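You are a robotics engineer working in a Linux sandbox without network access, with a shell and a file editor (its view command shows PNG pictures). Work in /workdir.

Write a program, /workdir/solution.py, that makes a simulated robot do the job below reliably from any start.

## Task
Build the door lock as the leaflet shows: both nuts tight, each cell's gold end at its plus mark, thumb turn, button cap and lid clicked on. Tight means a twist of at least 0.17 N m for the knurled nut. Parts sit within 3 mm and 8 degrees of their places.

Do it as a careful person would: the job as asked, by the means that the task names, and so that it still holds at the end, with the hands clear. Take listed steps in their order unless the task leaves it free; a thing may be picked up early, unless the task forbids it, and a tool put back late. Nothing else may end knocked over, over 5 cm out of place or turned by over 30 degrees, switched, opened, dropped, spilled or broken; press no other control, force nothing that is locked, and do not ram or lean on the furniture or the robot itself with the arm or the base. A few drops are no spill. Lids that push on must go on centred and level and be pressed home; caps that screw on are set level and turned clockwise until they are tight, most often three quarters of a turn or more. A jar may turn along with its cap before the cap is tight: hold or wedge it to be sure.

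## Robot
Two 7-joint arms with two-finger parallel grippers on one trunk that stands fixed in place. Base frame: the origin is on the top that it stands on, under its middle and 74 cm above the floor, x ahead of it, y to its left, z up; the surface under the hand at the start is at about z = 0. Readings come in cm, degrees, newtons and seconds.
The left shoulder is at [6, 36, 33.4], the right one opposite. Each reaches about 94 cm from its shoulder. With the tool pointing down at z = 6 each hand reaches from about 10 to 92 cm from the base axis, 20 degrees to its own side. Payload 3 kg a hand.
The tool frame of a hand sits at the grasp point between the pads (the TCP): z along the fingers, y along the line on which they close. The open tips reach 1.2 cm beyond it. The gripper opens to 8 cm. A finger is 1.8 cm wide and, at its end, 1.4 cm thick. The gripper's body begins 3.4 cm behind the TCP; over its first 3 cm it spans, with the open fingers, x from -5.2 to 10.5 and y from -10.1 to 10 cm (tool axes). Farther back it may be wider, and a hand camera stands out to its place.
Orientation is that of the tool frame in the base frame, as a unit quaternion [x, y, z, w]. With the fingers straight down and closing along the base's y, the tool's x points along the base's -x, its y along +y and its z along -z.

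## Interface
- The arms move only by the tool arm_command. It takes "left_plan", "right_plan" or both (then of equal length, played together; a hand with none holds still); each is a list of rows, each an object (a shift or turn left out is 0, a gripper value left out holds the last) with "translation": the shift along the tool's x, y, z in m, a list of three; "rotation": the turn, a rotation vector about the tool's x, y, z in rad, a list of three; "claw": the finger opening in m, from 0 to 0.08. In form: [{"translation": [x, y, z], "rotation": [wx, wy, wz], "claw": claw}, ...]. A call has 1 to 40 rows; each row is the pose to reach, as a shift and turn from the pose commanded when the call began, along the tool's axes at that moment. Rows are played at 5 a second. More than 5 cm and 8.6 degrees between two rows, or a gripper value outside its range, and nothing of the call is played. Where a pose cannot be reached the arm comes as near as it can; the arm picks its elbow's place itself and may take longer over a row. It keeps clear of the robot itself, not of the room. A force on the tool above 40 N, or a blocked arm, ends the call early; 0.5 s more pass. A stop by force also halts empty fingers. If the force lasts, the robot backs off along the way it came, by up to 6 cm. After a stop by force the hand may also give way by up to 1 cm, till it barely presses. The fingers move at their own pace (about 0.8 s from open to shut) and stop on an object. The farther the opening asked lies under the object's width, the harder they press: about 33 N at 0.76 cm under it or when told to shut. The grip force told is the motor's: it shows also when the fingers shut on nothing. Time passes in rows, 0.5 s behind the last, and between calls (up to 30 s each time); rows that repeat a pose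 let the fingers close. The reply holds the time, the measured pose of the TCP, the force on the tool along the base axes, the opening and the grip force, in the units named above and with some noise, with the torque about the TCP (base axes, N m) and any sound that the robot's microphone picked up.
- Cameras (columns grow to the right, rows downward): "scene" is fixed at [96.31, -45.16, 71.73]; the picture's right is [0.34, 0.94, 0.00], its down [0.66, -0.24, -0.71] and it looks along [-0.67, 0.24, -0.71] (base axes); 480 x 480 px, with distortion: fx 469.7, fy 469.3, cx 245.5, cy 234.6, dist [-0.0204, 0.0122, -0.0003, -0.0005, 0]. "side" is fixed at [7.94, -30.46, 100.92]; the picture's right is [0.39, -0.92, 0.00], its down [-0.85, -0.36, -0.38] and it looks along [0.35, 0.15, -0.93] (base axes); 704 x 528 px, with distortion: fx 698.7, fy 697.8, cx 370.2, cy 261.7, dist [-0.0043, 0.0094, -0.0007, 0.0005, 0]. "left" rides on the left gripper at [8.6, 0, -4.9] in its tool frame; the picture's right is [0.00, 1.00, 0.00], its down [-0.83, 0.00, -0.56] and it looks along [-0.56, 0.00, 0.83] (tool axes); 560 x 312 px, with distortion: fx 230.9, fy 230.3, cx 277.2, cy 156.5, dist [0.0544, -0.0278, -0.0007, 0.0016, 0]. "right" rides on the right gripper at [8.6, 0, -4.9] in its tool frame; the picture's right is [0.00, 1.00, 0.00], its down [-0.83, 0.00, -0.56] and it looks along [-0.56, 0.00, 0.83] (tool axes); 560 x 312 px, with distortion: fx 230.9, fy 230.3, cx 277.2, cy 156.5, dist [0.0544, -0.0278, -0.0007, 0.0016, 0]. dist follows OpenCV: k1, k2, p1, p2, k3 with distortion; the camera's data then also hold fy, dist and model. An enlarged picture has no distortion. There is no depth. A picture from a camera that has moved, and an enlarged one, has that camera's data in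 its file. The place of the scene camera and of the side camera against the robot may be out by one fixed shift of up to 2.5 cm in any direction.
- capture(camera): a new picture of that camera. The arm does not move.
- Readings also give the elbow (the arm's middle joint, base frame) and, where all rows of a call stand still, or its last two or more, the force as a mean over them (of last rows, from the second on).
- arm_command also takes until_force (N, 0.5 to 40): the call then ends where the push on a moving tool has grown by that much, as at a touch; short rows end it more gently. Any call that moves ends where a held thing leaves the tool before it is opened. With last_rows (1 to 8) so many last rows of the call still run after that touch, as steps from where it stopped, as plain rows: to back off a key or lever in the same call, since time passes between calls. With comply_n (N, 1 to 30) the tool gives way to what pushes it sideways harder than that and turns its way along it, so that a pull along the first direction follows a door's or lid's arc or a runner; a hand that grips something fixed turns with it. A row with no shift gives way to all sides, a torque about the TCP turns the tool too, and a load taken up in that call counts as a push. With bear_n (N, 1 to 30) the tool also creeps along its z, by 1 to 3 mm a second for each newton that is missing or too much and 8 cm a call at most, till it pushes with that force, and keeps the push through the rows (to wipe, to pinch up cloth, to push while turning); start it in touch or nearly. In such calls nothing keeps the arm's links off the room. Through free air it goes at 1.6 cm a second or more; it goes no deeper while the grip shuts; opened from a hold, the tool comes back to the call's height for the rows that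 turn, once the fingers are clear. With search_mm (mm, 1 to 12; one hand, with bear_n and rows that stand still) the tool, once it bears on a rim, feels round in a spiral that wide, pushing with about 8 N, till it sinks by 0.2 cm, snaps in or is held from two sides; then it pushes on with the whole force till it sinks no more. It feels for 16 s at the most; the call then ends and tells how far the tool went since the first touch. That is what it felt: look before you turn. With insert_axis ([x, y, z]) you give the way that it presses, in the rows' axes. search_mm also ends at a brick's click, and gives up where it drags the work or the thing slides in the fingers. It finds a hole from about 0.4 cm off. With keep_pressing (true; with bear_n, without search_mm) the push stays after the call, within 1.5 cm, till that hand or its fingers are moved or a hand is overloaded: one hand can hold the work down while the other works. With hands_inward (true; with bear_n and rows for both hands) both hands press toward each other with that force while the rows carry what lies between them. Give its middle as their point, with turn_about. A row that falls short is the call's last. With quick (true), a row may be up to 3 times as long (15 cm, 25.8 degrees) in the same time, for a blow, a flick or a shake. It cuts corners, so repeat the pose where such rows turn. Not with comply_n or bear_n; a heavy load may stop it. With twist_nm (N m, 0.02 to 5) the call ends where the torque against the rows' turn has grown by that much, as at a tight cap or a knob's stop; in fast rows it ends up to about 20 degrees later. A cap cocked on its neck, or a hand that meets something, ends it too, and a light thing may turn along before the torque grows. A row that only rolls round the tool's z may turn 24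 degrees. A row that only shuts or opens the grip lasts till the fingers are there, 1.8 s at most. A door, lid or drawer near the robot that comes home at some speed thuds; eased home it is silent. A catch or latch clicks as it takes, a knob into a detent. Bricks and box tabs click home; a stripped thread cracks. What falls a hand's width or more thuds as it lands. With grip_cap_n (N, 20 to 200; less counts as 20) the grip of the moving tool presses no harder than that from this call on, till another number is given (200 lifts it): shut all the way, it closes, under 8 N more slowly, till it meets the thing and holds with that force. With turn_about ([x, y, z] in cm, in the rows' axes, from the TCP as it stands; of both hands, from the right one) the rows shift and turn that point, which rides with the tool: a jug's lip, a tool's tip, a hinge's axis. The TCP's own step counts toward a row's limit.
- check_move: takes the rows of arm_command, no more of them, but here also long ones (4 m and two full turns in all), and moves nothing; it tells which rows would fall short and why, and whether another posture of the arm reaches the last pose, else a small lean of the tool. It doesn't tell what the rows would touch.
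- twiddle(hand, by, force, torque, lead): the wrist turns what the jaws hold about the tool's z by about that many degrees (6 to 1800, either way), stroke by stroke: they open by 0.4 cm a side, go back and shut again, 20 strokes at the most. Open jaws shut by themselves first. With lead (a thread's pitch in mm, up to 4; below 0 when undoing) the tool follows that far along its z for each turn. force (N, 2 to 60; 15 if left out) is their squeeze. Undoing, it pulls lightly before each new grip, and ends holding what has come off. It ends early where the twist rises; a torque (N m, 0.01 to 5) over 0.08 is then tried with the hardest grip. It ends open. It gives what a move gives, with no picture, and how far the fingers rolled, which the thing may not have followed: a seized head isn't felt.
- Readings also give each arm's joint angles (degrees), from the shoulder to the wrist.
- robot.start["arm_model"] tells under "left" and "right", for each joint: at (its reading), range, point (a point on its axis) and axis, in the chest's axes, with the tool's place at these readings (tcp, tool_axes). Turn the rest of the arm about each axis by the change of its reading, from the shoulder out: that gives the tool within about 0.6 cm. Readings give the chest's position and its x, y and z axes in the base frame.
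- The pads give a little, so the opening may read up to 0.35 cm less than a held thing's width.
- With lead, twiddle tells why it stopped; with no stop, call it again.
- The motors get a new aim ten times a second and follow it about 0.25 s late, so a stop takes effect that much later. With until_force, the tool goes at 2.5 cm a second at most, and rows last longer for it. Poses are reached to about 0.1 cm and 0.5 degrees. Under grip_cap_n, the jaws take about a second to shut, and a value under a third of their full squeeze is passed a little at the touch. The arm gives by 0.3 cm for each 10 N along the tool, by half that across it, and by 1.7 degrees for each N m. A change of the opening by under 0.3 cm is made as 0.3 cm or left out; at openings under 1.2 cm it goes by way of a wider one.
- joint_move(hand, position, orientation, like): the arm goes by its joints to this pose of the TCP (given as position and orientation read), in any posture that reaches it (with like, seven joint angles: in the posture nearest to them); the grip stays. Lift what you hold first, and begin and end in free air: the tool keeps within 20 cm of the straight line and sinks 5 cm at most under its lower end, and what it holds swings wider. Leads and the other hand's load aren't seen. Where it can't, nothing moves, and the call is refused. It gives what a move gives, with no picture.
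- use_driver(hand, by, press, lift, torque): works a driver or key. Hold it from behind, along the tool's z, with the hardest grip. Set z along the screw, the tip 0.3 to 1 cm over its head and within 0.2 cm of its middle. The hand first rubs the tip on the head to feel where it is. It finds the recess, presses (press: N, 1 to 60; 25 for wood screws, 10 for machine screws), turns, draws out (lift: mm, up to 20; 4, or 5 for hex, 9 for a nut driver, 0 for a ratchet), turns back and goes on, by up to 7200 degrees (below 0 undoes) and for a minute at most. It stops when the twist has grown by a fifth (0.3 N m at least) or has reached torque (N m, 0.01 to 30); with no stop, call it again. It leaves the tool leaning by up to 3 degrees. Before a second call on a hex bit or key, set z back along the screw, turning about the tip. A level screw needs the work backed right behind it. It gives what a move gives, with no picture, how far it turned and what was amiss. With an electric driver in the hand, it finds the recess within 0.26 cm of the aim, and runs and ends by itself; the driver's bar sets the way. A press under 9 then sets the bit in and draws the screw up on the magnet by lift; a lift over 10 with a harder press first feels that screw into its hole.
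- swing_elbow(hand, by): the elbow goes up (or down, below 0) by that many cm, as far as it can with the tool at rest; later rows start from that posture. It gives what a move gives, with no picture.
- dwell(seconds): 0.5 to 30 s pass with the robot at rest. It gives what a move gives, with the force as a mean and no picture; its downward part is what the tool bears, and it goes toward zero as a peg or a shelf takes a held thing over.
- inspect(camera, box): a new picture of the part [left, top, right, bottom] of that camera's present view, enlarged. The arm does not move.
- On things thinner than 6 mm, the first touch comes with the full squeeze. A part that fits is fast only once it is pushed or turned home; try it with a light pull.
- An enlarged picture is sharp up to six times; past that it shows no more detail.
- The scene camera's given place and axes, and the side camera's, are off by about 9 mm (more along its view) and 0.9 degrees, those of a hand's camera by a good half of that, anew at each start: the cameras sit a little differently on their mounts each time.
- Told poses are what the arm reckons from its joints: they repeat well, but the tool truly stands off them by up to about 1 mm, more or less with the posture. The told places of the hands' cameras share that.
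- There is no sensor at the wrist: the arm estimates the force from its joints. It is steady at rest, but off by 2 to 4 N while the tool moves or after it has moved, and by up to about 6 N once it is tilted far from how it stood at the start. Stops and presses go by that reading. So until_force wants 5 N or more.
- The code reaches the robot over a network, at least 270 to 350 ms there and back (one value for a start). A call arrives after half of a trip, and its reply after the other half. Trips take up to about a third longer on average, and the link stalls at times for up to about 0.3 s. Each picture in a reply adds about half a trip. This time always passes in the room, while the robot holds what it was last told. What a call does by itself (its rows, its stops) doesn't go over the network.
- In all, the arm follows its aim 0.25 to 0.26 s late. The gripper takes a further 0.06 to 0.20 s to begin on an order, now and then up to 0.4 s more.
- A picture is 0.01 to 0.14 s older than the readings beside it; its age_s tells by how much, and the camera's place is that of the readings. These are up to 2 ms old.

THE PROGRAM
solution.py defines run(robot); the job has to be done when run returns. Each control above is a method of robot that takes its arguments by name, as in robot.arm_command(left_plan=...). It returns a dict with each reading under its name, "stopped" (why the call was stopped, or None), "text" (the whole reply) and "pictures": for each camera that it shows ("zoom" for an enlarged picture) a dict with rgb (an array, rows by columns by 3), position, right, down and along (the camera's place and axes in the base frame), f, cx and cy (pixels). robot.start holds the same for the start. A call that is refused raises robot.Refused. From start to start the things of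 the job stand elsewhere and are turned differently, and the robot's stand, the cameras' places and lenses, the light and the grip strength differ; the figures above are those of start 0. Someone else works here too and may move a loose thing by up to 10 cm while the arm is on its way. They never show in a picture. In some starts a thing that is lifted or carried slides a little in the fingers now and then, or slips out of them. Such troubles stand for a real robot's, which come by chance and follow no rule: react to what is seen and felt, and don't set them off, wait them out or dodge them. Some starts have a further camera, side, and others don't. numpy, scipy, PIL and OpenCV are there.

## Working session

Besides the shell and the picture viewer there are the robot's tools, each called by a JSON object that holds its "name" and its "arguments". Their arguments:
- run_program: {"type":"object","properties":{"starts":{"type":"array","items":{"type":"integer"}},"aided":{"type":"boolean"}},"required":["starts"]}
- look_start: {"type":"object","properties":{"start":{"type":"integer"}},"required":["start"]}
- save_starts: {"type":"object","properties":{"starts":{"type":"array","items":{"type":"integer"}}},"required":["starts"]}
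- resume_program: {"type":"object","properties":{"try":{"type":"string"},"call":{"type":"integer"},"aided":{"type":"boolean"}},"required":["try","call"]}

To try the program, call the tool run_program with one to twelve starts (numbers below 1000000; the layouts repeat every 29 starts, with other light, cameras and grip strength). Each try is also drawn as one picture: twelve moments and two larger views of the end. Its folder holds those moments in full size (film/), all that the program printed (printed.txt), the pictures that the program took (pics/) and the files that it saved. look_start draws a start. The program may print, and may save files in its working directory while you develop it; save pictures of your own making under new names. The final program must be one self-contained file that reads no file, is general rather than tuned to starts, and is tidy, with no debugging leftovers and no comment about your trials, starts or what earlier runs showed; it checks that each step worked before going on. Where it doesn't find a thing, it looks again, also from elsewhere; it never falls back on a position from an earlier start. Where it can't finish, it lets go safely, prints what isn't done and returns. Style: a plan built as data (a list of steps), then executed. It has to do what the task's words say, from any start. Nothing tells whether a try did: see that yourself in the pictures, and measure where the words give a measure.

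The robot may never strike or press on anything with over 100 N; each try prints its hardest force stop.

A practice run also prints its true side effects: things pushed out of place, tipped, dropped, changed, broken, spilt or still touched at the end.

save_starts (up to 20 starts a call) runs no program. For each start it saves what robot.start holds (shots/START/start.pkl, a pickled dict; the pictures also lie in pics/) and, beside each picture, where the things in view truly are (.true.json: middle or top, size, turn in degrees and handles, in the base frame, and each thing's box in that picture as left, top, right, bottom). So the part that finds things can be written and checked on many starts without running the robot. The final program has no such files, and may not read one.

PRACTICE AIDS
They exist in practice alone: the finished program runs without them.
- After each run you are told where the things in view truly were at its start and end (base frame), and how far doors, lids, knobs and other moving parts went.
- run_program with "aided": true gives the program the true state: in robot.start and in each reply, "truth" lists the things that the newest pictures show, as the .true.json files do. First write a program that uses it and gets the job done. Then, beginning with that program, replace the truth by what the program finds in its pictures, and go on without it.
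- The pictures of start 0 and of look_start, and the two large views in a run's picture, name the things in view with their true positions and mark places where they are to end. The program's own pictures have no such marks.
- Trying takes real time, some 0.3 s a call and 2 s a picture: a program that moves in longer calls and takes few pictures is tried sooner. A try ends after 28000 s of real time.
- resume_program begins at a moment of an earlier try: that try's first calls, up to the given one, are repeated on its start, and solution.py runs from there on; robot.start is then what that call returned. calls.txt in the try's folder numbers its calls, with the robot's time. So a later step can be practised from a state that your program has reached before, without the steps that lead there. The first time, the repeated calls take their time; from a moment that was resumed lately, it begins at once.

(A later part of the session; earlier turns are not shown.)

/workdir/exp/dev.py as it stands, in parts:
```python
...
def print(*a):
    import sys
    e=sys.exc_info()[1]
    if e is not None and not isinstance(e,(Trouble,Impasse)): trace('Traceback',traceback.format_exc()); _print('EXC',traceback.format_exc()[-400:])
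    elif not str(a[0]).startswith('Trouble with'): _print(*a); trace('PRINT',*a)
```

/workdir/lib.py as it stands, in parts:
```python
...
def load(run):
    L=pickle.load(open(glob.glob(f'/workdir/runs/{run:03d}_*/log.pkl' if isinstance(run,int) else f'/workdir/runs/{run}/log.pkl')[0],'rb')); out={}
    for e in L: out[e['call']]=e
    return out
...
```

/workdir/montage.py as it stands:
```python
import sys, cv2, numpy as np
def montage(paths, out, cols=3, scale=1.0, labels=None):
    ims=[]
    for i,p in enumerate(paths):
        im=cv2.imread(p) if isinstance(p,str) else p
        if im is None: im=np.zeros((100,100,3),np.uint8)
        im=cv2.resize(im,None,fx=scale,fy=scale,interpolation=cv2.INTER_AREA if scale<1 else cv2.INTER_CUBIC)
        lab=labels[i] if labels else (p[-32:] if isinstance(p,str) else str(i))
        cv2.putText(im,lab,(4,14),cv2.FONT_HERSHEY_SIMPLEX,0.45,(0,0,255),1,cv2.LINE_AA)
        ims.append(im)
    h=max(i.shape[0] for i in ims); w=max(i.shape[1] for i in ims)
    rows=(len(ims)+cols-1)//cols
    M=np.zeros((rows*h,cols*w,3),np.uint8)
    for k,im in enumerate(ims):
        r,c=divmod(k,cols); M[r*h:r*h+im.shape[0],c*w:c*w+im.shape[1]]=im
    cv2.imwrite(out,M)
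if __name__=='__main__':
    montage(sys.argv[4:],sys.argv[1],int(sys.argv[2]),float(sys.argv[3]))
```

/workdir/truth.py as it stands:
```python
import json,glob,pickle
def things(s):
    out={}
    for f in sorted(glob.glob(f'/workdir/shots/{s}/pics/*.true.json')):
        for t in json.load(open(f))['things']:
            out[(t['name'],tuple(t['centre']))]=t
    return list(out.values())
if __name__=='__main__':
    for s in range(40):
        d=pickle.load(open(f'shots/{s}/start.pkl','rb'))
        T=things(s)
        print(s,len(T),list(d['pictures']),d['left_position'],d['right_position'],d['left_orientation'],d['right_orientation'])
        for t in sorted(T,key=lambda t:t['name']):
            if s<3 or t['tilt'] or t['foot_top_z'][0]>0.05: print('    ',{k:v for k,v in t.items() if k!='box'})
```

```bash
cd /workdir; cat src/g_carry.py
```

```text
# ---------------------------------------------------------------- choosing hand, grip and posture

@dataclass
class Reach:
    """How a hand comes down to a part that stands, or is to stand, at `part`, and how far it can roll there."""
    cost: float
    part: np.ndarray
    above: np.ndarray = None
    opening: float = 0.0
    roll: float = 0.0


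@dataclass(eq=False)
class Carry:
    """One way to take a thing up and set it down. `hold` is the tool's pose in the thing's frame.

    A hand that cannot come right over the thing comes down `side` off it, and a closing finger sweeps the thing in.
    With a `push`, the shut fingertips only shove the thing by that much.
    """
    cost: float
    hand: str
    thing: Thing
    hold: np.ndarray
    width: float
    take: Reach
    side: float = 0.0
    put: Reach = None
    push: np.ndarray = None
    direct: bool = False
    fast: bool = False
    clicks: int = 0
    turned: float = 0.0


def raised(T, height):
    """The tool drawn back to this height, along its own axis unless that is too flat."""
    back = -T[:3, 2]
    way = np.r_[back[:2] / max(back[2], norm(back[:2])), 1]
    return shift(*way * (height - T[2, 3])) @ T


def lowest(tool, boxes):
    return tool[2, 3] + np.minimum(boxes[:, 0] * tool[2, :3], boxes[:, 1] * tool[2, :3]).sum(1).min()


def hand_gap(tool, boxes, points):
    """The least gap between the hand's boxes and the points or the table."""
    local = apply(inv(tool), points)
    local = local[(np.abs(local) < 13).all(1)]
    out = np.maximum(boxes[:, None, 0] - local, local - boxes[:, None, 1])
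    return min((norm(out.clip(0)) + out.max(-1).clip(None, 0)).min(initial=9), 3 * lowest(tool, boxes))


def holding(grip, yaw, lean=0.0, back=0.0):
    """The tool's pose in the frame of a thing on the table: leant, set back, and raised till the tips clear the table."""
    tool = pose(grip.centre, yaw) @ shift(back) @ POINTING_DOWN @ turn(y=lean) @ shift(z=grip.depth - TIP)
    return shift(z=max(0, 0.22 - lowest(tool, hand_boxes(grip.width + 1.8)[3:]))) @ tool


@cache
def holds(kind, grip, lean, back):
    """The tool's poses for a grip and slant in which the pads still meet the full width, and the hand meets nothing else."""
    def span(tool):
        x, y, z = apply(inv(tool), kind.skin).T
        between_pads = y[(np.abs(x) < 0.8) & (z < TIP - 0.2)]
        return np.ptp(between_pads) if len(between_pads) else 0

    found = []
    for yaw in (yaw for yaw in grip.yaws if yaw < kind.period):
        tools = (shift(z=up) @ holding(grip, yaw, lean, back) for up in np.arange(0, 0.8, 0.1))
        tool = next((tool for tool in tools if hand_gap(tool, hand_boxes(grip.width + 0.7), kind.skin) > 0.1), None)
        if tool is not None and span(tool) > max(span(holding(grip, yaw)) - 0.05, grip.width - 0.4):
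            found.append(tool)
    return found


# Ways to come at a thing, the plainest first: lean, set back, and the share of the spare opening that is swept.
SLANTS = ((0, 0, 0), (15, 0, 0), (0, 0.45, 0), (15, 0.45, 0), (25, 0, 0), (25, 0.6, 0), (35, 0, 0), (35, 0.5, 0), (25, 1.2, 0),
          (45, 0, 0), (45, 0.5, 0), (0, 0, 1), (15, 0, 1), (25, 0, 1), (53, 0, 0), (53, 0.5, 0), (35, 0, 1), (45, 0, 1))
TIPPING_SLANTS = ((0, 0, 0), *((lean, back * np.sign(lean), 0) for lean in (-32, -24, -15, 15, 30, 40) for back in (0, -0.4)))


def either_way(lean, back, sweep):
    return sorted({(way * lean, way * back, side) for way in (1, -1) for side in (sweep, -sweep)})


def best_by_hand(carries, count):
    """So many of the best Carries of each hand, the best first."""
    ranked = sorted(carries, key=lambda carry: carry.cost)
    return [carry for k, carry in enumerate(ranked) if sum(other.hand == carry.hand for other in ranked[:k]) < count]


def tipped(kind, hold, width):
    """The cost of the best pose over the origin in which to let a fallen thing go so that it comes upright, and that pose."""
    options = []
    for lean in range(-32, 65, 4):
        tool = tool_at((0, 0, 0), 0, lean)
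        at = tool @ inv(hold)
        bottom = apply(at, kind.points)[:, 2].min()
        height = max(-bottom, 0.3 - lowest(tool, hand_boxes(width + 1)))
        weight = apply(at, kind.middle)[2] + height
        fall = 4 * (bottom + height) + 2 * weight + 4 * max(0, weight - 1.7)
        options.append((tilt_of(at @ kind.rest) / 3 + fall + abs(lean) / 20, shift(*-at[:2, 3], height) @ at))
    return min(options, key=lambda option: option[0])


@cache
def tipping_ways(kind):
    """The grips and slants that let a fallen kind be tipped about as well as can be, and the cost that they keep under."""
    costs = [(tipped(kind, hold, grip.width)[0], grip, slant)
             for grip, slant in itertools.product(kind.grips, TIPPING_SLANTS) for hold in holds(kind, grip, *slant[:2])]
    limit = max(14, 2 + min((cost for cost, *_ in costs), default=0))
    return list(dict.fromkeys((grip, slant) for cost, grip, slant in costs if cost < limit)), limit


class Planner:
    """Finds Carries. `failed` holds the hands and tool poses that have not worked, each with a cost for trying it again."""

    def __init__(self, room, bench):
        self.room, self.bench = room, bench
        self.failed = []

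    def shun(self, carry, cost):
        """Makes later plans differ from one that did not work."""
        self.failed.append((carry.hand, carry.take.part @ carry.hold @ shift(y=carry.side), cost))
        if carry.put:
            self.failed.append((carry.hand, carry.put.part @ carry.hold, 4))

    def reluctance(self, hand, tool):
        return sum(cost for other, T, cost in self.failed
                   if other == hand and norm(untwist(inv(T) @ tool) * [8, 8, 8, 1, 1, 1]) < 25)

    def descent(self, hand, tool, height):
        """The cost of the best way straight down to a tool pose, and the postures at its start and end."""
        best = np.inf, None, None
        if len(self.room.choices(hand, tool)[0]):
            choices, costs = self.room.choices(hand, raised(tool, height))
            for q, cost in zip(choices[:18:3], costs[:18:3]):
                if cost < best[0] - 1:
                    way = follow(hand, q, tool, 3)
                    best = min(best, (self.room.strain(hand, way).max(), q, way[-1]), key=lambda option: option[0])
        return best

    def free_roll(self, hand, q, tool, boxes, points):
        """How far the hand can roll on from a posture, in steps of ROUND."""
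        angles = np.arange(0, 151, ROUND)
        strains = self.room.strain(hand, q + np.outer(angles, np.eye(7)[6]))
        free = [strain < np.inf and hand_gap(tool @ turn(z=a), boxes, points) > 0.1 for a, strain in zip(angles, strains)]
        return ROUND * ((free + [False]).index(False) - 1)

    def reach(self, hand, thing, at, hold, width, spares, sink=0.0, side=0.0):
        """The best Reach to a thing at a pose, among the turns in which the thing looks the same.

        A thing that is to `sink` on a thread needs room for the hand to roll, down to that depth.
        """
        points = self.bench.skin(at[:3, 3], 12 + abs(side), [thing])
        swept, hold = apply(hold @ shift(y=side) @ inv(hold), thing.kind.skin), hold @ shift(y=side)
        best = Reach(np.inf, at)
        for yaw in np.arange(0, 360, thing.kind.period if tilt_of(at) < 3 else 360):
            part = at @ pose(yaw=yaw)
            if side and cdist(apply(part, swept[::3]), points).min(initial=1) < 0.3:
                continue
            gaps = [hand_gap(part @ hold, hand_boxes(width + spare, width), points) for spare in spares]
            spare, gap = next(((s, g) for s, g in zip(spares, gaps) if g > 0.4), (spares[-1], gaps[-1]))
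            crowding = 0.6 / gap + (spare < spares[0]) if gap > 0.03 else np.inf
            crowding += self.reluctance(hand, part @ hold)
            if crowding + 2 < best.cost:
                (cost, above, down), roll = self.descent(hand, part @ hold, thing.kind.lift + 2 * abs((part @ hold)[2, 0])), 0
                if sink and cost + crowding < best.cost:
                    roll = self.free_roll(hand, down, shift(z=-sink) @ part @ hold, hand_boxes(width + spare), points)
                    cost += 500 / roll - 3 if roll > 40 else np.inf
                if cost + crowding < best.cost:
                    best = Reach(cost + crowding, part, above, width + spare, roll)
        return best

    def takes(self, thing, at, grips, slants, hands=HANDS):
        """Every way to take a thing up from a pose, as Carry with no place to go."""
        found = []
        for grip, (lean, back, sweep), hand in itertools.product(grips, slants, hands):
            side = sweep * (3.5 - grip.width / 2)
            for hold in holds(thing.kind, grip, lean, back):
                take = self.reach(hand, thing, at, hold, grip.width, (8 - grip.width,) if side else (1.8, 1.2, 0.7), side=side)
                if take.cost < np.inf:
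                    extra = abs(lean) / 8 + 2 * abs(back) + abs(side) + 2 * (grip is not thing.kind.grips[0])
                    found.append(Carry(take.cost + extra, hand, thing, hold, grip.width, take, side))
        return sorted(found, key=lambda carry: carry.cost)

    def deliver(self, takes, goal, sink=0.0):
        """The best of these ways to take a thing that also sets it down at the goal."""
        best = None
        for take in takes:
            if best is None or take.cost + 2 < best.cost:
                put = self.reach(take.hand, take.thing, goal, take.hold, take.width, (0.9, 0.5), sink)
                if take.cost + put.cost < (np.inf if best is None else best.cost):
                    best = replace(take, cost=take.cost + put.cost, put=put)
        return best

    def fitting(self, step, seat):
        """The hands, grips and slants with which a part can be brought to its seat; the hand leans only where it must."""
        thing = Thing(step.kind, seat)
        for leans in [(0,)] if step.finish else [(0,), (15, -15)]:
            ways = [(hand, grip, (lean, 0, 0)) for hand in HANDS for grip in thing.kind.grips for lean in leans if grip.fits
                    and any(self.reach(hand, thing, seat, hold, grip.width, (0.5,), step.sink).cost < np.inf
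                            for hold in holds(thing.kind, grip, lean, 0))]
            if ways:
                return ways
        return []

    def direct(self, step, thing, at, seat, ways):
        """A Carry from a pose straight to the seat."""
        takes = [take for hand, grip, slant in ways for take in self.takes(thing, at, [grip], [slant], [hand])]
        carry = self.deliver(sorted(takes, key=lambda carry: carry.cost), seat, step.sink)
        return carry and replace(carry, direct=True)

    def shut_in(self, step, earlier):
        """The loose parts for a step that no hand could take with ease once the earlier steps are done."""
        base = self.bench.first(BASE)
        grown = Planner(self.room, Bench([base, *(Thing(done.kind, base.at @ done.seat) for done in earlier)]))
        return [thing for thing in self.bench.loose(step.kind) if not thing.fallen
                and not any(grown.takes(thing, thing.at, thing.kind.grips, either_way(*slant)) for slant in SLANTS[:4])]

    def free_spots(self, thing, margin=2):
        """Clear places on the table near the base, the best for both hands first."""
        base = self.bench.first(BASE).at
        spots = apply(base, list(itertools.product(range(-42, 43, 3), range(-15, 19, 3), [0])))
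        others = self.bench.skin(base[:3, 3], 70, [thing])
        clear = np.minimum(cdist(spots[:, :2], others[::3, :2]).min(1), spots[:, 0] - 18) - thing.kind.radius
        awkward = sum(np.abs(norm((spots - s)[:, :2]) - 50) for s in SHOULDER.values()) / 6 - np.minimum(clear, 6)
        chosen = []
        for k in np.argsort(awkward):
            if clear[k] > margin and all(norm(spots[k] - spot) > 7 for spot in chosen):
                chosen.append(spots[k])
        return chosen

    def relay(self, thing, onward):
        """A Carry to a free place from which the thing can be taken further; `onward` gives a Carry from a pose, if any."""
        found, turned = [], yaw_of(self.bench.first(BASE).at)
        for slant in SLANTS:
            found += self.takes(thing, thing.at, thing.kind.grips, either_way(*slant))
            takes, best = best_by_hand(found, 4), None
            if takes and takes[0].cost > 11 + slant[0] / 5 and slant != SLANTS[-1]:
                continue
            for count, spot in enumerate(self.free_spots(thing)[:12] if takes else []):
                for there in (pose(spot, turned + yaw) for yaw in np.arange(0, thing.kind.period, 45)):
                    first = self.deliver(takes, there)
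                    if first and (best is None or first.cost + 6 < best.cost):
                        second = onward(there)
                        if second and (best is None or first.cost + second.take.cost < best.cost):
                            best = replace(first, cost=first.cost + second.take.cost)
                if best and best.cost < 16 + 3 * count:
                    break
            if best:
                return best
            found = [take for take in found if take not in takes]
        return None

    def tipping(self, thing, at):
        """The ways to take a fallen thing from a pose so that it can be tipped well, each with its pose for letting go."""
        ways, limit = tipping_ways(thing.kind)
        options = [(take, *tipped(thing.kind, take.hold, take.width))
                   for grip, slant in ways for take in self.takes(thing, at, [grip], [slant])]
        return [(take, over) for take, cost, over in sorted(options, key=lambda option: option[0].cost / 3 + option[1])
                if cost < limit]

    def righting(self, thing):
        """A Carry to a free place that turns a fallen thing as far toward upright as the table lets the hand lean."""
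        spots = self.free_spots(thing, 5)[:8] or self.free_spots(thing)[:8]
        for take, over in self.tipping(thing, thing.at)[:12]:
            carries = list(filter(None, (self.deliver([take], pose(spot, yaw) @ over)
                                         for spot in spots for yaw in range(0, 360, 45))))
            if carries:
                return min(carries, key=lambda carry: carry.cost)
        return None

    def clearing(self, thing):
        """A Carry that takes a thing from an awkward place to a free one, by any grip that holds it."""
        takes = []
        for slant in SLANTS:
            takes += self.takes(thing, thing.at, thing.kind.grips, either_way(*slant))
            if any(take.cost < 13 + slant[0] / 5 for take in takes) or slant == SLANTS[-1]:
                carry = next(filter(None, map(self.aside, best_by_hand(takes, 2))), None)
                if carry:
                    return carry
        return None

    def aside(self, carry):
        """The same Carry, to a free place on the table."""
        thing = carry.thing
        places = (pose(spot, yaw) for margin in (2, 0.5) for spot in self.free_spots(thing, margin)
                  for yaw in np.arange(0, thing.kind.period, 90))
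        return next(filter(None, (self.deliver([carry], place) for place in places)), None)

    def nudging(self, thing):
        """A push with the shut fingertips that moves a thing which is hard to take toward free room."""
        skin, boxes = apply(thing.at, thing.kind.skin), hand_boxes(0)
        solids = [*self.bench.solids(thing.xy, thing.kind.radius + 3, [thing]), *self.room.tall]
        points, top, options = self.bench.skin(thing.xy, thing.kind.radius + 14, [thing]), skin[:, 2].max(), []
        for way in range(0, 360, 30):
            ahead = pose((*thing.middle[:2], 0), way)
            moved = (skin + distance * ahead[:3, 0] + [0, 0, 0.1] for distance in (0.5, 1, 2))
            jam = sum(np.mean(depth_in(there, solids) > 0.1) for there in moved)
            for across, side, depth in itertools.product((0, 90, 180, 270), (0, -0.7, 0.7), (0.9, 0.45)):
                x, y, z = apply(inv(ahead), skin).T
                behind = x[(z > top - depth) & (np.abs(y - side) < 1.2)].min(initial=9) - (1.6 if across % 180 else 1.1)
                tool = ahead @ tool_at((behind, side, max(top - depth, 0.25) + TIP), across)
                free = [hand_gap(shift(*k * ahead[:3, 0]) @ tool, boxes, points) > 0.05 for k in np.arange(0, 3.1, 0.5)]
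                length = 0.5 * ([*free, False].index(False) - 1)
                if behind < 0 and length > 0.8:
                    options.append((60 * jam + 3 * (3 - length) + 3 * abs(side) - 3 * depth, tool, length * ahead[:3, 0]))
        carries = []
        for (cost, tool, push), hand in itertools.product(sorted(options, key=lambda option: option[0])[:30], HANDS):
            strain, above, _ = self.descent(hand, tool, thing.kind.lift)
            take = Reach(strain + self.reluctance(hand, tool), thing.at, above)
            carries.append(Carry(cost + take.cost, hand, thing, inv(thing.at) @ tool, 0.0, take, push=push))
        return min((carry for carry in carries if carry.cost < np.inf), key=lambda carry: carry.cost, default=None)

    def carries(self, step, things, early):
        """The Carries, or None, that bring one of these things nearer to being fitted, the most direct first.

        A thing is not brought to its seat if it is too `early`.
        """
        seat = self.bench.first(BASE).at @ step.seat @ shift(z=step.stop)
        ways = self.fitting(step, seat)
        direct = (self.direct(step, thing, thing.at, seat, ways) for thing in things if not (early or thing.fallen))
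        yield min(filter(None, direct), key=lambda carry: carry.cost, default=None)
        for thing in sorted(things, key=lambda thing: thing.fallen):
            if not thing.fallen:
                yield self.relay(thing, lambda there: self.direct(step, thing, there, seat, ways))
            elif not thing.perched:
                yield self.righting(thing)
                yield self.relay(thing, lambda there: next((take for take, _ in self.tipping(thing, there)), None))
            if thing.fallen:
                yield self.clearing(thing)

    def best(self, step, things, early=False):
        """The most direct Carry that has a fair chance, daring more where there is none; else a nudge or the least bad."""
        found = []
        for self.room.daring in (0.0, 0.8, 1.6) if things else ():
            for carry in filter(None, self.carries(step, things, early)):
                if carry.take.cost < 25:
                    return carry
                found.append(carry)
        found += filter(None, (self.nudging(thing) for thing in things if not early))
        return min(found, key=lambda carry: carry.take.cost + 20 * (carry.push is not None), default=None)
```

```bash
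cd /workdir; cat src/h_look.py exp/dev.py exp/full.py
```

```text
# ---------------------------------------------------------------- looking round

LOOSE = sorted((RACK, *PARTS), key=lambda kind: -kind.radius)
FACING_THE_ROBOT = range(-165, 0, 15)


class Station:
    """The robot at its table: moves the hands about and keeps track of what lies where.

    `suspects` are lacking parts as seen with little trust, and `phantoms` the places at which such a sight proved wrong.
    """

    def __init__(self, robot):
        self.room, self.bench = Room(), Bench()
        self.link = Link(robot, self.room)
        self.arms = {hand: Arm(hand, self.link, self.room) for hand in HANDS}
        self.surveyed, self.suspects, self.phantoms = False, [], []

    @property
    def base(self):
        return self.bench.first(BASE)

    # -- moving

    def rise(self, arm, height=CLEAR_HEIGHT):
        """Draws the hand back from the work, gently at first; by its joints if it cannot go straight."""
        if arm.at[2, 3] < height - 0.5:
            start, end = arm.aim[2, 3], height + 2 * abs(arm.aim[2, 0])
            levels = start + np.cumsum([GENTLE] * 4 + [1.2] + [2.5] * 8)
            with suppress(Shortfall):
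                arm.path([raised(arm.aim, level) for level in (*levels[levels < end], end)])
            if arm.at[2, 3] < height - 1.5:
                arm.swing(arm.overhead)

    def waits(self, hand):
        return np.abs(JOINT_WEIGHT * (self.room.posture[hand] - self.room.parked[hand])).max() < 15

    def park(self, arm):
        if not self.waits(arm.name):
            self.rise(arm)
            arm.travel(self.room.parked[arm.name])

    def go(self, arm, posture):
        if not arm.load:
            self.rise(arm)
        self.park(self.arms[OTHER[arm.name]])
        arm.travel(posture)

    def go_look(self, point, distances, hands=HANDS, yaws=range(0, 360, 45), leans=(30, 15, 0), earlier=()):
        """Brings a hand's camera over a point, from another side than in the earlier pictures, and gives that arm."""
        options = []
        for hand, distance, lean, yaw in itertools.product(hands, distances, leans, yaws):
            tool = tool_at((0, 0, 0), yaw + yaw_of(self.base.at), lean)
            tool = shift(*(point - apply(tool @ MOUNT, [0, 0, distance]))) @ tool
            q, cost = self.room.choices(hand, tool)
            if len(q):
                alike = sum(20 * np.exp(-(tilt_of(inv(picture.at) @ tool @ MOUNT) / 25) ** 2) for picture in earlier)
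                options.append((cost[0] + alike + (yaw % 180 > 0) + abs(leans[0] - lean) / 8 + 3 * self.waits(hand), hand, q[0]))
        if not options:
            raise Trouble('no hand can look there')
        _, hand, q = min(options, key=lambda option: option[0])
        self.go(self.arms[hand], q)
        return self.arms[hand]

    # -- seeing

    def view(self, arm, picture, thing):
        """A picture with the solids that may hide parts of a thing in it."""
        return picture, [*self.bench.solids(thing.xy, thing.kind.radius + 10, [thing]),
                         *placed(finger_solids(arm.width), picture.tool)]

    def in_sight(self, arm, picture, points, without=()):
        """Which points show well in a hand's picture."""
        eye = picture.at[:3, 3]
        local = apply(inv(picture.at), points)
        clear = picture.inside(picture.pixels(local), 3) & (norm(local[:, :2]) < 1.4 * local[:, 2])
        clear &= norm((points - eye)[:, :2]) < 1.3 * (eye - points)[:, 2]
        solids = [*self.bench.solids(eye, 99, without), *self.room.tall, *placed(finger_solids(arm.width), picture.tool)]
        clear[clear] = ~blocked(eye, points[clear], solids) & ~self.room.hides(eye, points[clear], arm.name)
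        return clear

    def shows(self, arm, picture, thing):
        """The share of a thing's top that would show in the picture; none if the picture's border cuts it."""
        if not picture.inside(picture.project(thing.surround(0))).all():
            return 0.0
        top = apply(thing.at, np.vstack(list(probes(thing.kind)[0].values())) + [0, 0, 0.05])
        return self.in_sight(arm, picture, top, [thing]).mean()

    def examine(self, arm, thing, margin=1.0):
        """Takes a close look at where a thing is thought to be and sets its pose right; tells whether it is there."""
        picture = arm.close_up(thing.surround(margin + thing.strayed / 2))
        kinds = sorted(thing.kind.part.lies if thing.strayed else [thing.kind], key=lambda kind: kind is not thing.kind)
        LAST[:] = []
        guess = pose((*thing.xy, self.bench.ground(thing)), yaw_of(thing.at))
        found = identify(self.view(arm, picture, thing), kinds, guess, thing in self.bench.things)
        trace('examine', thing.kind.name, thing.at[:3, 3], yaw_of(thing.at), found and round(tilt_of(found[0].rest)), [f'{tilt_of(k.rest):.0f}:{e:.2f}/{s:.2f}' for k, e, s, *_ in LAST], truly(self.link, thing.kind.part, found[1] @ found[0].rest if found else thing.at))
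        if found:
            thing.kind, thing.at = found
        return bool(found)

    def notice(self, arm):
        """Forgets the things that have left their places in the hand's view, and adds those that are lacking."""
        picture = arm.picture()
        for thing in [t for t in self.bench.things if t.kind.part in PARTS and not (t.fitted or t.perched)]:
            unlike = likeness(picture, thing.kind, thing.at) < 0.4 or abs(thing.at[2, 3] - self.bench.ground(thing)) > 0.3
            if unlike and self.shows(arm, picture, thing) > 0.9 and not self.examine(arm, thing):
                self.bench.forget(thing)
        eye = picture.at[:3, 3]
        picture.account_for([*self.bench.solids(eye, 99), *self.room.tall, *placed(finger_solids(arm.width), picture.tool)])
        for part in filter(self.bench.lacks, LOOSE):
            hits = [(score + 0.1 * (kind is part), Thing(kind, at)) for kind in (part.lies if self.surveyed else [part])
                    for score, at in spot(picture, kind, eye, 1.3 * eye[2], self.bench.lacks(part) + 2,
                                          usable=lambda points: self.in_sight(arm, picture, points)) if score > 0.36]
            tried = []
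            for score, thing in sorted(hits, key=lambda hit: -hit[0]):
                if (self.bench.lacks(part) and all(norm(thing.xy - xy) > 1.2 for xy in tried) and self.bench.has_room(thing)
                        and self.shows(arm, picture, thing) > 0.75):
                    tried.append(thing.xy)
                    trace('  hit', part.name, tilt_of(thing.kind.rest), score)
                    thing.strayed = self.surveyed
                    if self.examine(arm, thing) and self.bench.has_room(thing):
                        self.bench.things.append(thing)
                        picture.account_for(thing.solids)
        return picture

    def search(self, kinds, around):
        """Looks over the table, near a point first and then again from other heights, till none of these kinds is lacking."""
        grid = apply(self.base.at, list(itertools.product(range(-66, 67, 3), range(-33, 43, 3), [0.7])))
        grid = grid[~blocked(np.array([*self.base.xy, 999]), grid, self.base.solids + self.room.tall)]
        grid = grid[cdist(grid, list(SHOULDER.values())).min(1) < 95]
        for distances in ((30, 35), (23, 40)):
            unseen = grid
            while len(unseen) > len(grid) / 60 and any(map(self.bench.lacks, kinds)):
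                worth = (cdist(unseen, unseen) < 18) @ np.exp(-norm(unseen[:, :2] - around[:2]) / 20)
                target = unseen[worth.argmax()]
                unseen = unseen[norm(unseen - target) > 6]
                with suppress(Trouble):
                    arm = self.go_look(target, distances)
                    trace('station', arm.name, apply(inv(self.base.at), target), self.link.readings['t'])
                    unseen = unseen[~self.in_sight(arm, self.notice(arm), unseen)]

    def glance(self, xy):
        """Looks down on a place for lacking parts, and trusts only those that lie well clear of other things."""
        known = list(self.bench.things)
        with suppress(Trouble):
            self.notice(self.go_look(np.array([*xy, 0.7]), (30, 35)))
        self.bench.things = [thing for thing in self.bench.things if thing in known or self.bench.clearance(thing) > 1.5]

    def study(self, xy, reach=7.5, earlier=()):
        """Looks at a place from three sides for the parts that are lacking, however they lie; again if in doubt."""
        middle, pictures, views = np.array([*xy, 2.5]), list(earlier), []
        span = reach + max(part.radius for part in PARTS if self.bench.lacks(part))
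        solids = [*self.bench.solids(xy, span + 3), *self.room.tall]
        for leans in ((30, 15), (5, 15), (5, 15)):
            with suppress(Trouble):
                arm = self.go_look(middle, (span + 23, span + 19), leans=leans, earlier=pictures)
                arm.grip(8)
                pictures.append(arm.close_up(circle(*middle, span)))
                views.append((pictures[-1], solids + placed(finger_solids(arm.width), pictures[-1].tool)))
        for part in filter(self.bench.lacks, PARTS) if len(views) > 1 else ():
            LAST[:] = []
            trust, kind, at = discover(views, part, middle, reach, solids, self.phantoms)
            trace('study', part.name, middle, len(views), trust, reach, kind and (round(tilt_of(kind.rest)), apply(at, kind.middle).round(1).tolist(), round(tilt_of(at))), [f'{e:.2f}/{c:.2f}' for k, e, c, *_ in sorted(LAST, key=lambda x: -x[1] * x[2])[:3]], truth_of(self.link, part))
            if trust >= 1:
                self.bench.things.append(self.bench.stray(kind, at))
            elif trust:
                self.suspects.append((trust, self.bench.stray(kind, at)))
                if not earlier:
                    self.study(apply(at, kind.middle)[:2], 2.5, pictures)

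    def seek(self, around):
        """Looks for the parts that have gone from a place: there, on the things near it, on the table, and on the rest."""
        tops = [*apply(self.base.at, [(x, 0, 0) for x in (-8, 0, 8)])[:, :2],
                *(t.xy for t in self.bench.things if t.kind in (COVER, LID, RACK) and not t.fitted)]
        tops.sort(key=lambda xy: norm(xy - around))
        near, far = ([partial(self.study, xy) for xy in tops if low < norm(xy - around) <= high] for low, high in ((4, 18), (18, 999)))
        self.suspects = []
        for look in (partial(self.glance, around), partial(self.study, around), *near, partial(self.search, PARTS, around), *far):
            if any(map(self.bench.lacks, PARTS)):
                look()
        for _, thing in sorted(self.suspects, key=lambda suspect: -suspect[0]):
            if self.bench.lacks(thing.kind.part):
                self.bench.things.append(thing)

    # -- getting to know the place

    def survey(self):
        """Finds the base, the leaflet and the parts, and tells at which end of each slot the plus mark is."""
        leaflet = self.find_base()
        for arm in sorted(self.arms.values(), key=lambda arm: self.waits(arm.name)):
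            plus_ends = next(filter(None, (self.calibrate(arm, way) for way in (0, 15, 30, 8, 22))), None)
            if not plus_ends:
                raise Trouble(f'the {arm.name} camera does not show the base clearly')
            self.notice(arm)
        self.room.tall = [LEAFLET_STAND.moved(self.base.at @ leaflet)]
        self.bench.fixed = np.array([point for point in self.room.tall[0].skin(0.5) if point[2] < 7])
        self.search(LOOSE, self.base.xy)
        self.surveyed = True
        return plus_ends

    def find_base(self):
        """Finds the base in any picture and makes sure of it from above; tells the leaflet's pose in its frame."""
        pictures, guesses = [Picture(data) for data in self.link.robot.start['pictures'].values()], []
        for attempt in range(6):
            guesses += [hit for picture in pictures for hit in spot(picture, BASE, (35, 0), 55, yaws=FACING_THE_ROBOT)[:1]]
            guesses.sort(key=lambda hit: hit[0])
            trace('base', [round(g[0], 2) for g in guesses])
            pictures = []
            with suppress(Trouble):
                if not guesses or guesses[-1][0] < 0.65 - 0.05 * attempt:
                    pictures = self.draw_back(15 * attempt)
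                    continue
                guess = guesses.pop()[1]
                self.bench.things = [Thing(BASE, guess, True)]
                self.room.furnish(guess, BEHIND_BASE.moved(guess))
                pictures = [self.go_look(apply(guess, [0, 13, 0]), (38, 44), yaws=range(10 * attempt, 360, 45)).picture()]
                base = self.locate(pictures[0], guess)
                leaflet, shown = spot_leaflet(pictures[0], base, placed(finger_solids(8), pictures[0].tool))
                trace('leaflet', untwist(inv(base) @ leaflet), shown)
                if shown < 14 - 3 * attempt:
                    continue
                self.base.at = base
                self.room.furnish(base, LEAFLET_STAND.moved(leaflet))
                return inv(base) @ leaflet
        raise Trouble('the base and the leaflet are not to be found')

    def draw_back(self, swing):
        """Takes the hands up and outward, and gives new pictures from all cameras."""
        for arm in self.arms.values():
            arm.travel(folded(arm.q[0] + swing * np.sign(SHOULDER[arm.name][1]), *FOLDS[3]))
        return [Picture(self.link.call('capture', camera=name)['pictures'][name]) for name in self.link.robot.start['pictures']]

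    def locate(self, picture, guess):
        """The pose of the base, which stands near a guess and is turned about the same."""
        view = picture, placed(finger_solids(8), picture.tool)
        fits = [fit([view], BASE.solids, at, (3, 2, 0.3, 1, 1, 4), 1.3)
                for _, at in spot(picture, BASE, guess[:3, 3], 6, 2, yaw_of(guess) + np.arange(-10, 11, 5))]
        trace('locate base', [(untwist(inv(guess) @ f[0])[[0, 1, 5]].round(1).tolist(), round(f[1], 2)) for f in fits])
        at, edges = max(fits, key=lambda found: found[1], default=(None, 0))
        if edges < 0.56:
            raise Trouble('the base is not in view')
        return pose((*at[:2, 3], 0), yaw_of(at))

    def calibrate(self, arm, way):
        """Finds how the camera sits on the hand, from the fingers and the level base, and reads the plus marks."""
        with suppress(Trouble):
            self.go_look(self.base.at[:3, 3], (23, 27), [arm.name], range(way, 360, 45))
            arm.grip(7)
            whole = arm.picture()
            arm.mount, _ = mount_by_fingers(whole, arm.width)
            whole.at = whole.tool @ MOUNT @ arm.mount
            base = self.locate(whole, self.base.at)
            holder, works = (arm.close_up(apply(base, [(x * side, y, 2) for x in (0, 11) for y in (-6, 6)])) for side in (-1, 1))
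            marks = arm.close_up(apply(arm.at, np.vstack([m.points for m in finger_marks(arm.width)])))
            views = [(picture, placed(finger_solids(arm.width), picture.tool)) for picture in (whole, holder, works)]
            for _ in range(3):
                arm.mount, fingers = mount_by_fingers(marks, arm.width, arm.mount)
                for picture, _ in views:
                    picture.at = picture.tool @ MOUNT @ arm.mount
                seen, edges = fit(views, BASE.solids, base, (1, 1, 1, 2, 2, 3))
                arm.mount = mount_by_base(whole, seen)
                base = whole.tool @ MOUNT @ arm.mount @ inv(whole.at) @ seen
            gold = [[sample(shade(holder, 'gold'), holder.project(apply(seen, plus_mark(slot, end)))[None]).mean()
                     for end in (1, -1)] for slot in SLOTS]
            lead = np.array(gold) @ [1, -1]
            trace('calibrated', arm.name, untwist(arm.mount), base[:3, 3], yaw_of(base), seen[2, 3], fingers, edges, lead)
            if fingers > 0.35 and edges > 0.6 and np.abs(lead).min() > 0.25:
                self.base.at = pose((*base[:2, 3], 0), yaw_of(base))
                return np.sign(lead).tolist()
        return None

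import pickle, time as _time, traceback
LOG=[]; NOTE=['']; CALLS=[0]
def said(link): return ' | '.join(l for l in link.readings['text'].split('\n') if not l.startswith(('t:','left_','right_','chest','left joints','right joints')))[:700]
def _f(a):
    if isinstance(a,np.ndarray): return '['+' '.join(f'{x:.2f}' for x in a.ravel())+']'
    return f'{a:.2f}' if isinstance(a,(float,np.floating)) else str(a)
_TR=open('trace.txt','w')
def trace(*a): _print(f'{CALLS[0]}:',*map(_f,a),file=_TR,flush=True); NOTE[0]=a[0]
_call=Link.call; SAID=['']
def _logged(self,control,**k):
    CALLS[0]+=1
    try: r=_call(self,control,**k)
    except Refusal as e:
        CALLS[0]-=1; trace('REFUSED',control,str(e)[-70:],np.array(k.get('position',[0.])),np.array(k.get('like',[0.]))); raise
    SAID[0]=said(self)+' '+str({n:r.get(n) for h in HANDS if h+'_plan' in k for n in (h+'_position',h+'_force',h+'_joint angles')})
    if r.get('heard') or r.get('stopped') and 'as much as was asked' not in str(r['stopped']): trace('   >>',control,r.get('heard'),str(r.get('stopped'))[:200])
    for c,p in r.get('pictures',{}).items():
        LOG.append(dict(call=CALLS[0],cam=k.get('camera'),box=k.get('box'),pic=dict(p,rgb=cv2.imencode('.png',p['rgb'])[1]),read={a:b for a,b in self.readings.items() if a not in('pictures','arm_model')},state=STATE()))
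    return r
Link.call=_logged
B=[None]; TALL=[None]
_moved=LEAFLET_STAND.moved
def _mv(T): TALL[0]=T; return _moved(T)
LEAFLET_STAND.moved=_mv
def STATE():
    b=B[0]
    return b and dict(things=[(t.kind.name,t.at.copy(),t.fitted,t.kind.rest.tolist() if t.perched else t.kind.part.lies.index(t.kind)) for t in b.bench.things],mount={h:a.mount.copy() for h,a in b.arms.items()},leaflet=1,tall=TALL[0])
def save(): pickle.dump(LOG,open('log.pkl','wb'))
_KIND={'dead bolt':BOLT,'round buzzer':BUZZER,'worm motor':MOTOR,'large gear':LARGE_GEAR,'small gear':SMALL_GEAR,'circuit board':BOARD,'lock cover':COVER,'teal cell':CELL,'knurled nut':NUT,'thumb turn':TURN,'red button cap':CAP,'battery lid':LID}
def truth_things(robot):
    out={}
    for t in robot.start['truth']:
        if t['name'] in _KIND:
            k=_KIND[t['name']]; z=t['centre'][2]-t['size'][2]/2; T=pose((*t['centre'][:2],z if z>.12 else 0),t['yaw'])
            out[tuple(t['centre'])]=Thing(k,T@shift(-1.12) if k is MOTOR else T)
    return list(out.values())
def true_now(link,kind):
    out=[]
    for t in link.readings.get('truth',[]):
        if _KIND.get(t['name']) is kind.part:
            T=pose(t['centre'],t['yaw'])@shift(z=-t['size'][2]/2); out.append((T@shift(-1.12) if kind is MOTOR else T,t.get('tilt',0)))
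    return out
def truth_of(link,part): return [(t['centre'],t['tilt'] if 'tilt' in t else 0) for t in link.readings.get('truth',[]) if _KIND.get(t['name']) is part]
def truly(link,kind,at):
    c=true_now(link,kind)
    if not c: return ''
    T,tilt=min(c,key=lambda T:norm((T[0]-at)[:3,3])); d=(at-T)[:3,3]
    return f"{'TRUE' if norm(d)<1.2 else 'FALSE'} {_f(d)} {wrap(yaw_of(at)-yaw_of(T),kind.period):.0f} tilt {tilt}"
def _tinit(self,*a): Exception.__init__(self,*a); trace('   !! trouble:',*a,*([SAID[0]] if 'where it was sent' in a[0] or 'met something' in a[0] else []))
Trouble.__init__=_tinit

_print=print
def print(*a):
    import sys
    e=sys.exc_info()[1]
    if e is not None and not isinstance(e,(Trouble,Impasse)): trace('Traceback',traceback.format_exc()); _print('EXC',traceback.format_exc()[-400:])
    elif not str(a[0]).startswith('Trouble with'): _print(*a); trace('PRINT',*a)

_run=run
def run(robot):
    c0=_time.process_time()
    for c,p in robot.start['pictures'].items(): LOG.append(dict(call=-1-len(LOG),cam=c,box=None,pic=dict(p,rgb=cv2.imencode('.png',p['rgb'])[1]),read={a:v for a,v in robot.start.items() if a not in('pictures','arm_model')},state=None))
    try: _run(robot)
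    except Exception: trace(traceback.format_exc()); print('CRASH',traceback.format_exc()[-300:])
    save(); trace('END cpu',_time.process_time()-c0)
```

```bash
cd /workdir; cat t_err.py; cat lib.py | head -60; cat t_plan3.py; grep -h -A0 -E "^[0-9]+: (== cell|in hand|host|down|grip|near)" runs/039_start45/trace.txt | head -24 | cut -c1-220
```

```text
from lib import *
import re,collections
rows=collections.defaultdict(list)
V=r'\[([^\]]*)\]'
f=lambda s:np.array(s.split(),float)
for d in sorted(sum((glob.glob(f'runs/{r}_*') for r in sys.argv[1:]),[])):
    yaw=None; cur=None
    for l in open(d+'/trace.txt'):
        m=re.match(r'\d+: calibrated \w+ '+V+' '+V+r' (\S+)',l)
        if m: yaw=float(m[3])
        m=re.match(r'(\d+): == (.*) direct (\w+)',l)
        if m: cur=dict(name=m[2],hand=m[3],call=m[1])
        m=re.match(r'\d+: host '+V+r' (\S+)',l)
        if m and cur: cur['host']=f(m[1]); cur['e']=float(m[2])
        m=re.match(r'\d+: in hand '+V+r' (\S+)',l)
        if m and cur: cur['ih']=f(m[1])
        m=re.match(r'\d+: down (\w+) '+V+' '+V+r' TRUE '+V,l)
        if m and cur and 'host' in cur:
            R=pose(yaw=yaw)[:3,:3]; off=R.T@f(m[2]); t=R.T@f(m[4])
            rows[cur['name']].append((d[5:],cur['call'],cur['hand'][0],cur['host'][:3],cur['e'],cur['ih'][:3],off,-t-off)); cur=None
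for n,r in rows.items():
    H=np.array([x[3] for x in r]); O=np.array([x[6] for x in r])
    print(n,len(r),'host mean',H.mean(0).round(2),'sd',H.std(0).round(2),'edges %.2f'%np.mean([x[4] for x in r]),'off z',np.percentile(O[:,2],[0,25,50,75,100]).round(2))
    for x in r:
        if n in('nut',) and (x[6][2]>.1 or abs(x[3][2])>.12) or n=='cell' and x[6][2]>.15: print('    ',*x[:3],x[3],x[4],x[5],x[6].round(2),x[7].round(2))
import glob,pickle,sys,json,time
for _f in sorted(glob.glob('/workdir/src/?_*.py')): exec(compile(open(_f).read(),_f,'exec'))
from montage import montage
from truth import things as _things
KIND={'dead bolt':BOLT,'round buzzer':BUZZER,'worm motor':MOTOR,'large gear':LARGE_GEAR,'small gear':SMALL_GEAR,'circuit board':BOARD,'lock cover':COVER,'teal cell':CELL,'knurled nut':NUT,'thumb turn':TURN,'red button cap':CAP,'battery lid':LID}
def true_pose(t):
    k=KIND[t['name']]; T=pose((*t['centre'][:2],t['centre'][2]-t['size'][2]/2 if t['centre'][2]-t['size'][2]/2>.12 else 0),t['yaw'])
    return T@shift(-1.22+.1) if k is MOTOR else T
def true_things(s):
    th=_things(s); th=th.values() if isinstance(th,dict) else th
    return [(KIND[t['name']],true_pose(t)) for t in th if t['name'] in KIND]
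def start(s): return pickle.load(open(f'/workdir/shots/{s}/start.pkl','rb'))
def overlay(pic,solids,T,hiding=(),k=1,gain=.7,im=None,colour=(255,0,255)):
    if im is None: im=cv2.resize((255*(pic.rgb[...,::-1]/255.)**gain).astype('u1'),None,fx=k,fy=k,interpolation=cv2.INTER_CUBIC)
    P,n=outline(pic,solids,T,hiding)
    for p in pic.project(apply(T,P)): cv2.circle(im,(int(((p[0]+.5)*k-.5)*16),int(((p[1]+.5)*k-.5)*16)),9,colour,-1,cv2.LINE_AA,4)
    return im
KINDS={k.name:k for k in (BASE,CELL,BUZZER,BOLT,BOARD,MOTOR,LARGE_GEAR,SMALL_GEAR,COVER,NUT,CAP,TURN,LID,RACK)}
def load(run):
    L=pickle.load(open(glob.glob(f'/workdir/runs/{run:03d}_*/log.pkl' if isinstance(run,int) else f'/workdir/runs/{run}/log.pkl')[0],'rb')); out={}
    for e in L: out[e['call']]=e
    return out
def pic(e,mount=None):
    p=Picture(dict(e['pic'],rgb=cv2.imdecode(e['pic']['rgb'],1)))
    if e['cam'] in HANDS: p.tool=p.told@inv(MOUNT); p.tool[:3,3]=e['read'][e['cam']+'_position']; p.at=p.tool@MOUNT@(mount if mount is not None else e['state']['mount'][e['cam']] if e['state'] else np.eye(4)); p.opening=e['read'][e['cam']+'_gripper_width']
    return p
def lie(n,v): return KINDS[n].perched(np.array(v)) if isinstance(v,list) else KINDS[n].lies[v]
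def state(e): return [Thing(lie(n,v[0] if v else 0),T,f) for n,T,f,*v in e['state']['things']]
def draw(e,k=1,mount=None):
    p=pic(e,mount); th=[t for t in state(e)]; im=None; F=placed(finger_solids(p.opening),p.tool) if e['cam'] in HANDS else []
    for t in th: im=overlay(p,t.kind.solids,t.at,[s for u in th if u is not t and norm(u.xy-t.xy)<20 for s in u.solids]+F,k,im=im)
    return overlay(p,finger_marks(p.opening),p.tool,(),k,im=im,colour=(0,255,255)) if F else im
def trace(*a): pass
def scene(e):
    """Room, Bench, Planner as at a logged picture"""
    room=Room(); b=Bench(state(e)); T=e['state']['tall']
    for h in HANDS: room.posture[h]=np.array(e['read'][f'{h}_joint angles'],float)*SENSE[h]
    room.furnish(b.first(BASE).at,LEAFLET_STAND.moved(T)); b.fixed=np.array([p for p in room.tall[0].skin(.5) if p[2]<7])
    return room,b,Planner(room,b)
from lib import *
import time
steps=leaflet_steps((1,-1,1,-1))
for a in sys.argv[1:]:
    r,c,*name=a.split(':'); L=load(r); e=L[min(k for k in L if k>int(c))]; room,b,pl=scene(e); B=b.first(BASE).at
    th=[t for t in b.things if t.perched] or [t for t in b.things if t.fallen] ; 
    if name: th=[t for t in b.things if t.kind.name==name[0] and not t.fitted]
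    if not th: print(a,'nothing'); continue
    st=[s for s in steps if s.kind is th[0].kind.part][0]; t=time.time(); c=pl.best(st,th)
    print(a,th[0].kind.name,apply(inv(B),th[0].middle).round(1),c and ('push',(B[:3,:3].T@c.push).round(1)) if c and c.push is not None else c and (c.hand,round(c.width,1),round(tilt_of(c.put.part)),apply(inv(B),c.put.part[:3,3]).round()),c and round(c.cost,1),c and round(c.take.cost,1),round(time.time()-t),flush=True)
70: == cell relay left 9.61 1.40 0.00 101.80 daring 0.00 
--
77: near [0.00 0.03 -0.02 0.00 -0.00 -0.03] 0.88 TRUE [-0.05 0.13 -0.02] 0 tilt 0
79: grip [0.00 0.02 -0.02 -0.26 -0.00 0.12] 1.25 1.40 [42.90]
83: in hand [-0.10 0.01 0.11 -0.00 0.04 0.09] 0.92 [-0.06 0.01 0.08 -0.21 0.67 0.14] 0.91 1.25
--
87: == cell direct left 14.66 5.00 0.00 144.30 daring 0.00 
--
93: near [-0.03 0.02 -0.04 0.00 0.00 -0.10] 0.99 TRUE [0.16 0.08 -0.04] -0 tilt 22
95: grip [0.04 -0.01 0.01 0.26 -0.02 0.14] 4.90 5.00 [42.90]
100: in hand [-0.00 -0.02 -0.07 0.01 0.00 -0.01] 1.00 [-0.13 -0.00 -0.02 0.33 2.40 0.50] 1.00 4.90
101: host [-0.03 -0.04 -0.06 -0.00 0.02 -0.04] 0.52
--
103: down True [0.02 0.02 0.33] [0.60 -2.10 0.20] TRUE [0.13 0.18 -0.30] -0 tilt 22
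--
115: == cell relay left 11.41 1.40 0.00 196.30 daring 0.00 
--
122: near [-0.01 0.01 -0.01 0.00 0.00 -0.46] 0.88 TRUE [-0.03 0.13 -0.01] -0 tilt 0
124: grip [-0.01 -0.05 -0.01 0.25 -0.06 0.02] 1.29 1.40 [42.40]
128: in hand [-0.08 0.00 0.08 -0.00 0.04 0.02] 0.89 [-0.02 0.00 0.03 -0.17 0.64 0.03] 0.85 1.29
--
132: == cell direct left 15.55 5.00 0.00 230.00 daring 0.00 
--
138: near [-0.01 0.01 -0.03 0.00 -0.00 0.22] 0.98 TRUE [0.09 0.06 -0.03] 0 tilt 18
```

```bash
cd /workdir; cat > t_bias.py <<'E'
from lib import *
import re
V=r'\[([^\]]*)\]'; f=lambda s:np.array(s.split(),float)
for d in sorted(glob.glob('runs/039_*'))[:int(sys.argv[1])]:
    L=load(d[5:]); ks=sorted(L)
    if d.endswith('40'): print(ks[:40]); print([ (t['name'],t['centre'],t['size'],t['yaw']) for t in L[ks[20]]['read']['truth'] if 'base' in t['name'] or 'cell' in t['name']])
    del L
E
python t_bias.py 1
```

```text
[-4, -3, -2, -1, 4, 6, 9, 12, 13, 14, 15, 16, 17, 18, 19, 20, 21, 22, 23, 24, 25, 26, 27, 35, 36, 37, 38, 39, 40, 41, 42, 43, 44, 45, 46, 47, 48, 49, 51, 52]
[('teal cell', [47.0, 0.8, 0.7], [1.4, 5.0, 1.4], -81.0), ('teal cell', [38.5, -6.3, 1.2], [1.4, 5.0, 1.4], -77.0), ('teal cell', [36.1, -13.1, 0.7], [1.4, 5.0, 1.4], -152.0), ('teal cell', [47.1, -13.7, 0.7], [1.4, 5.0, 1.4], -148.0)]
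```

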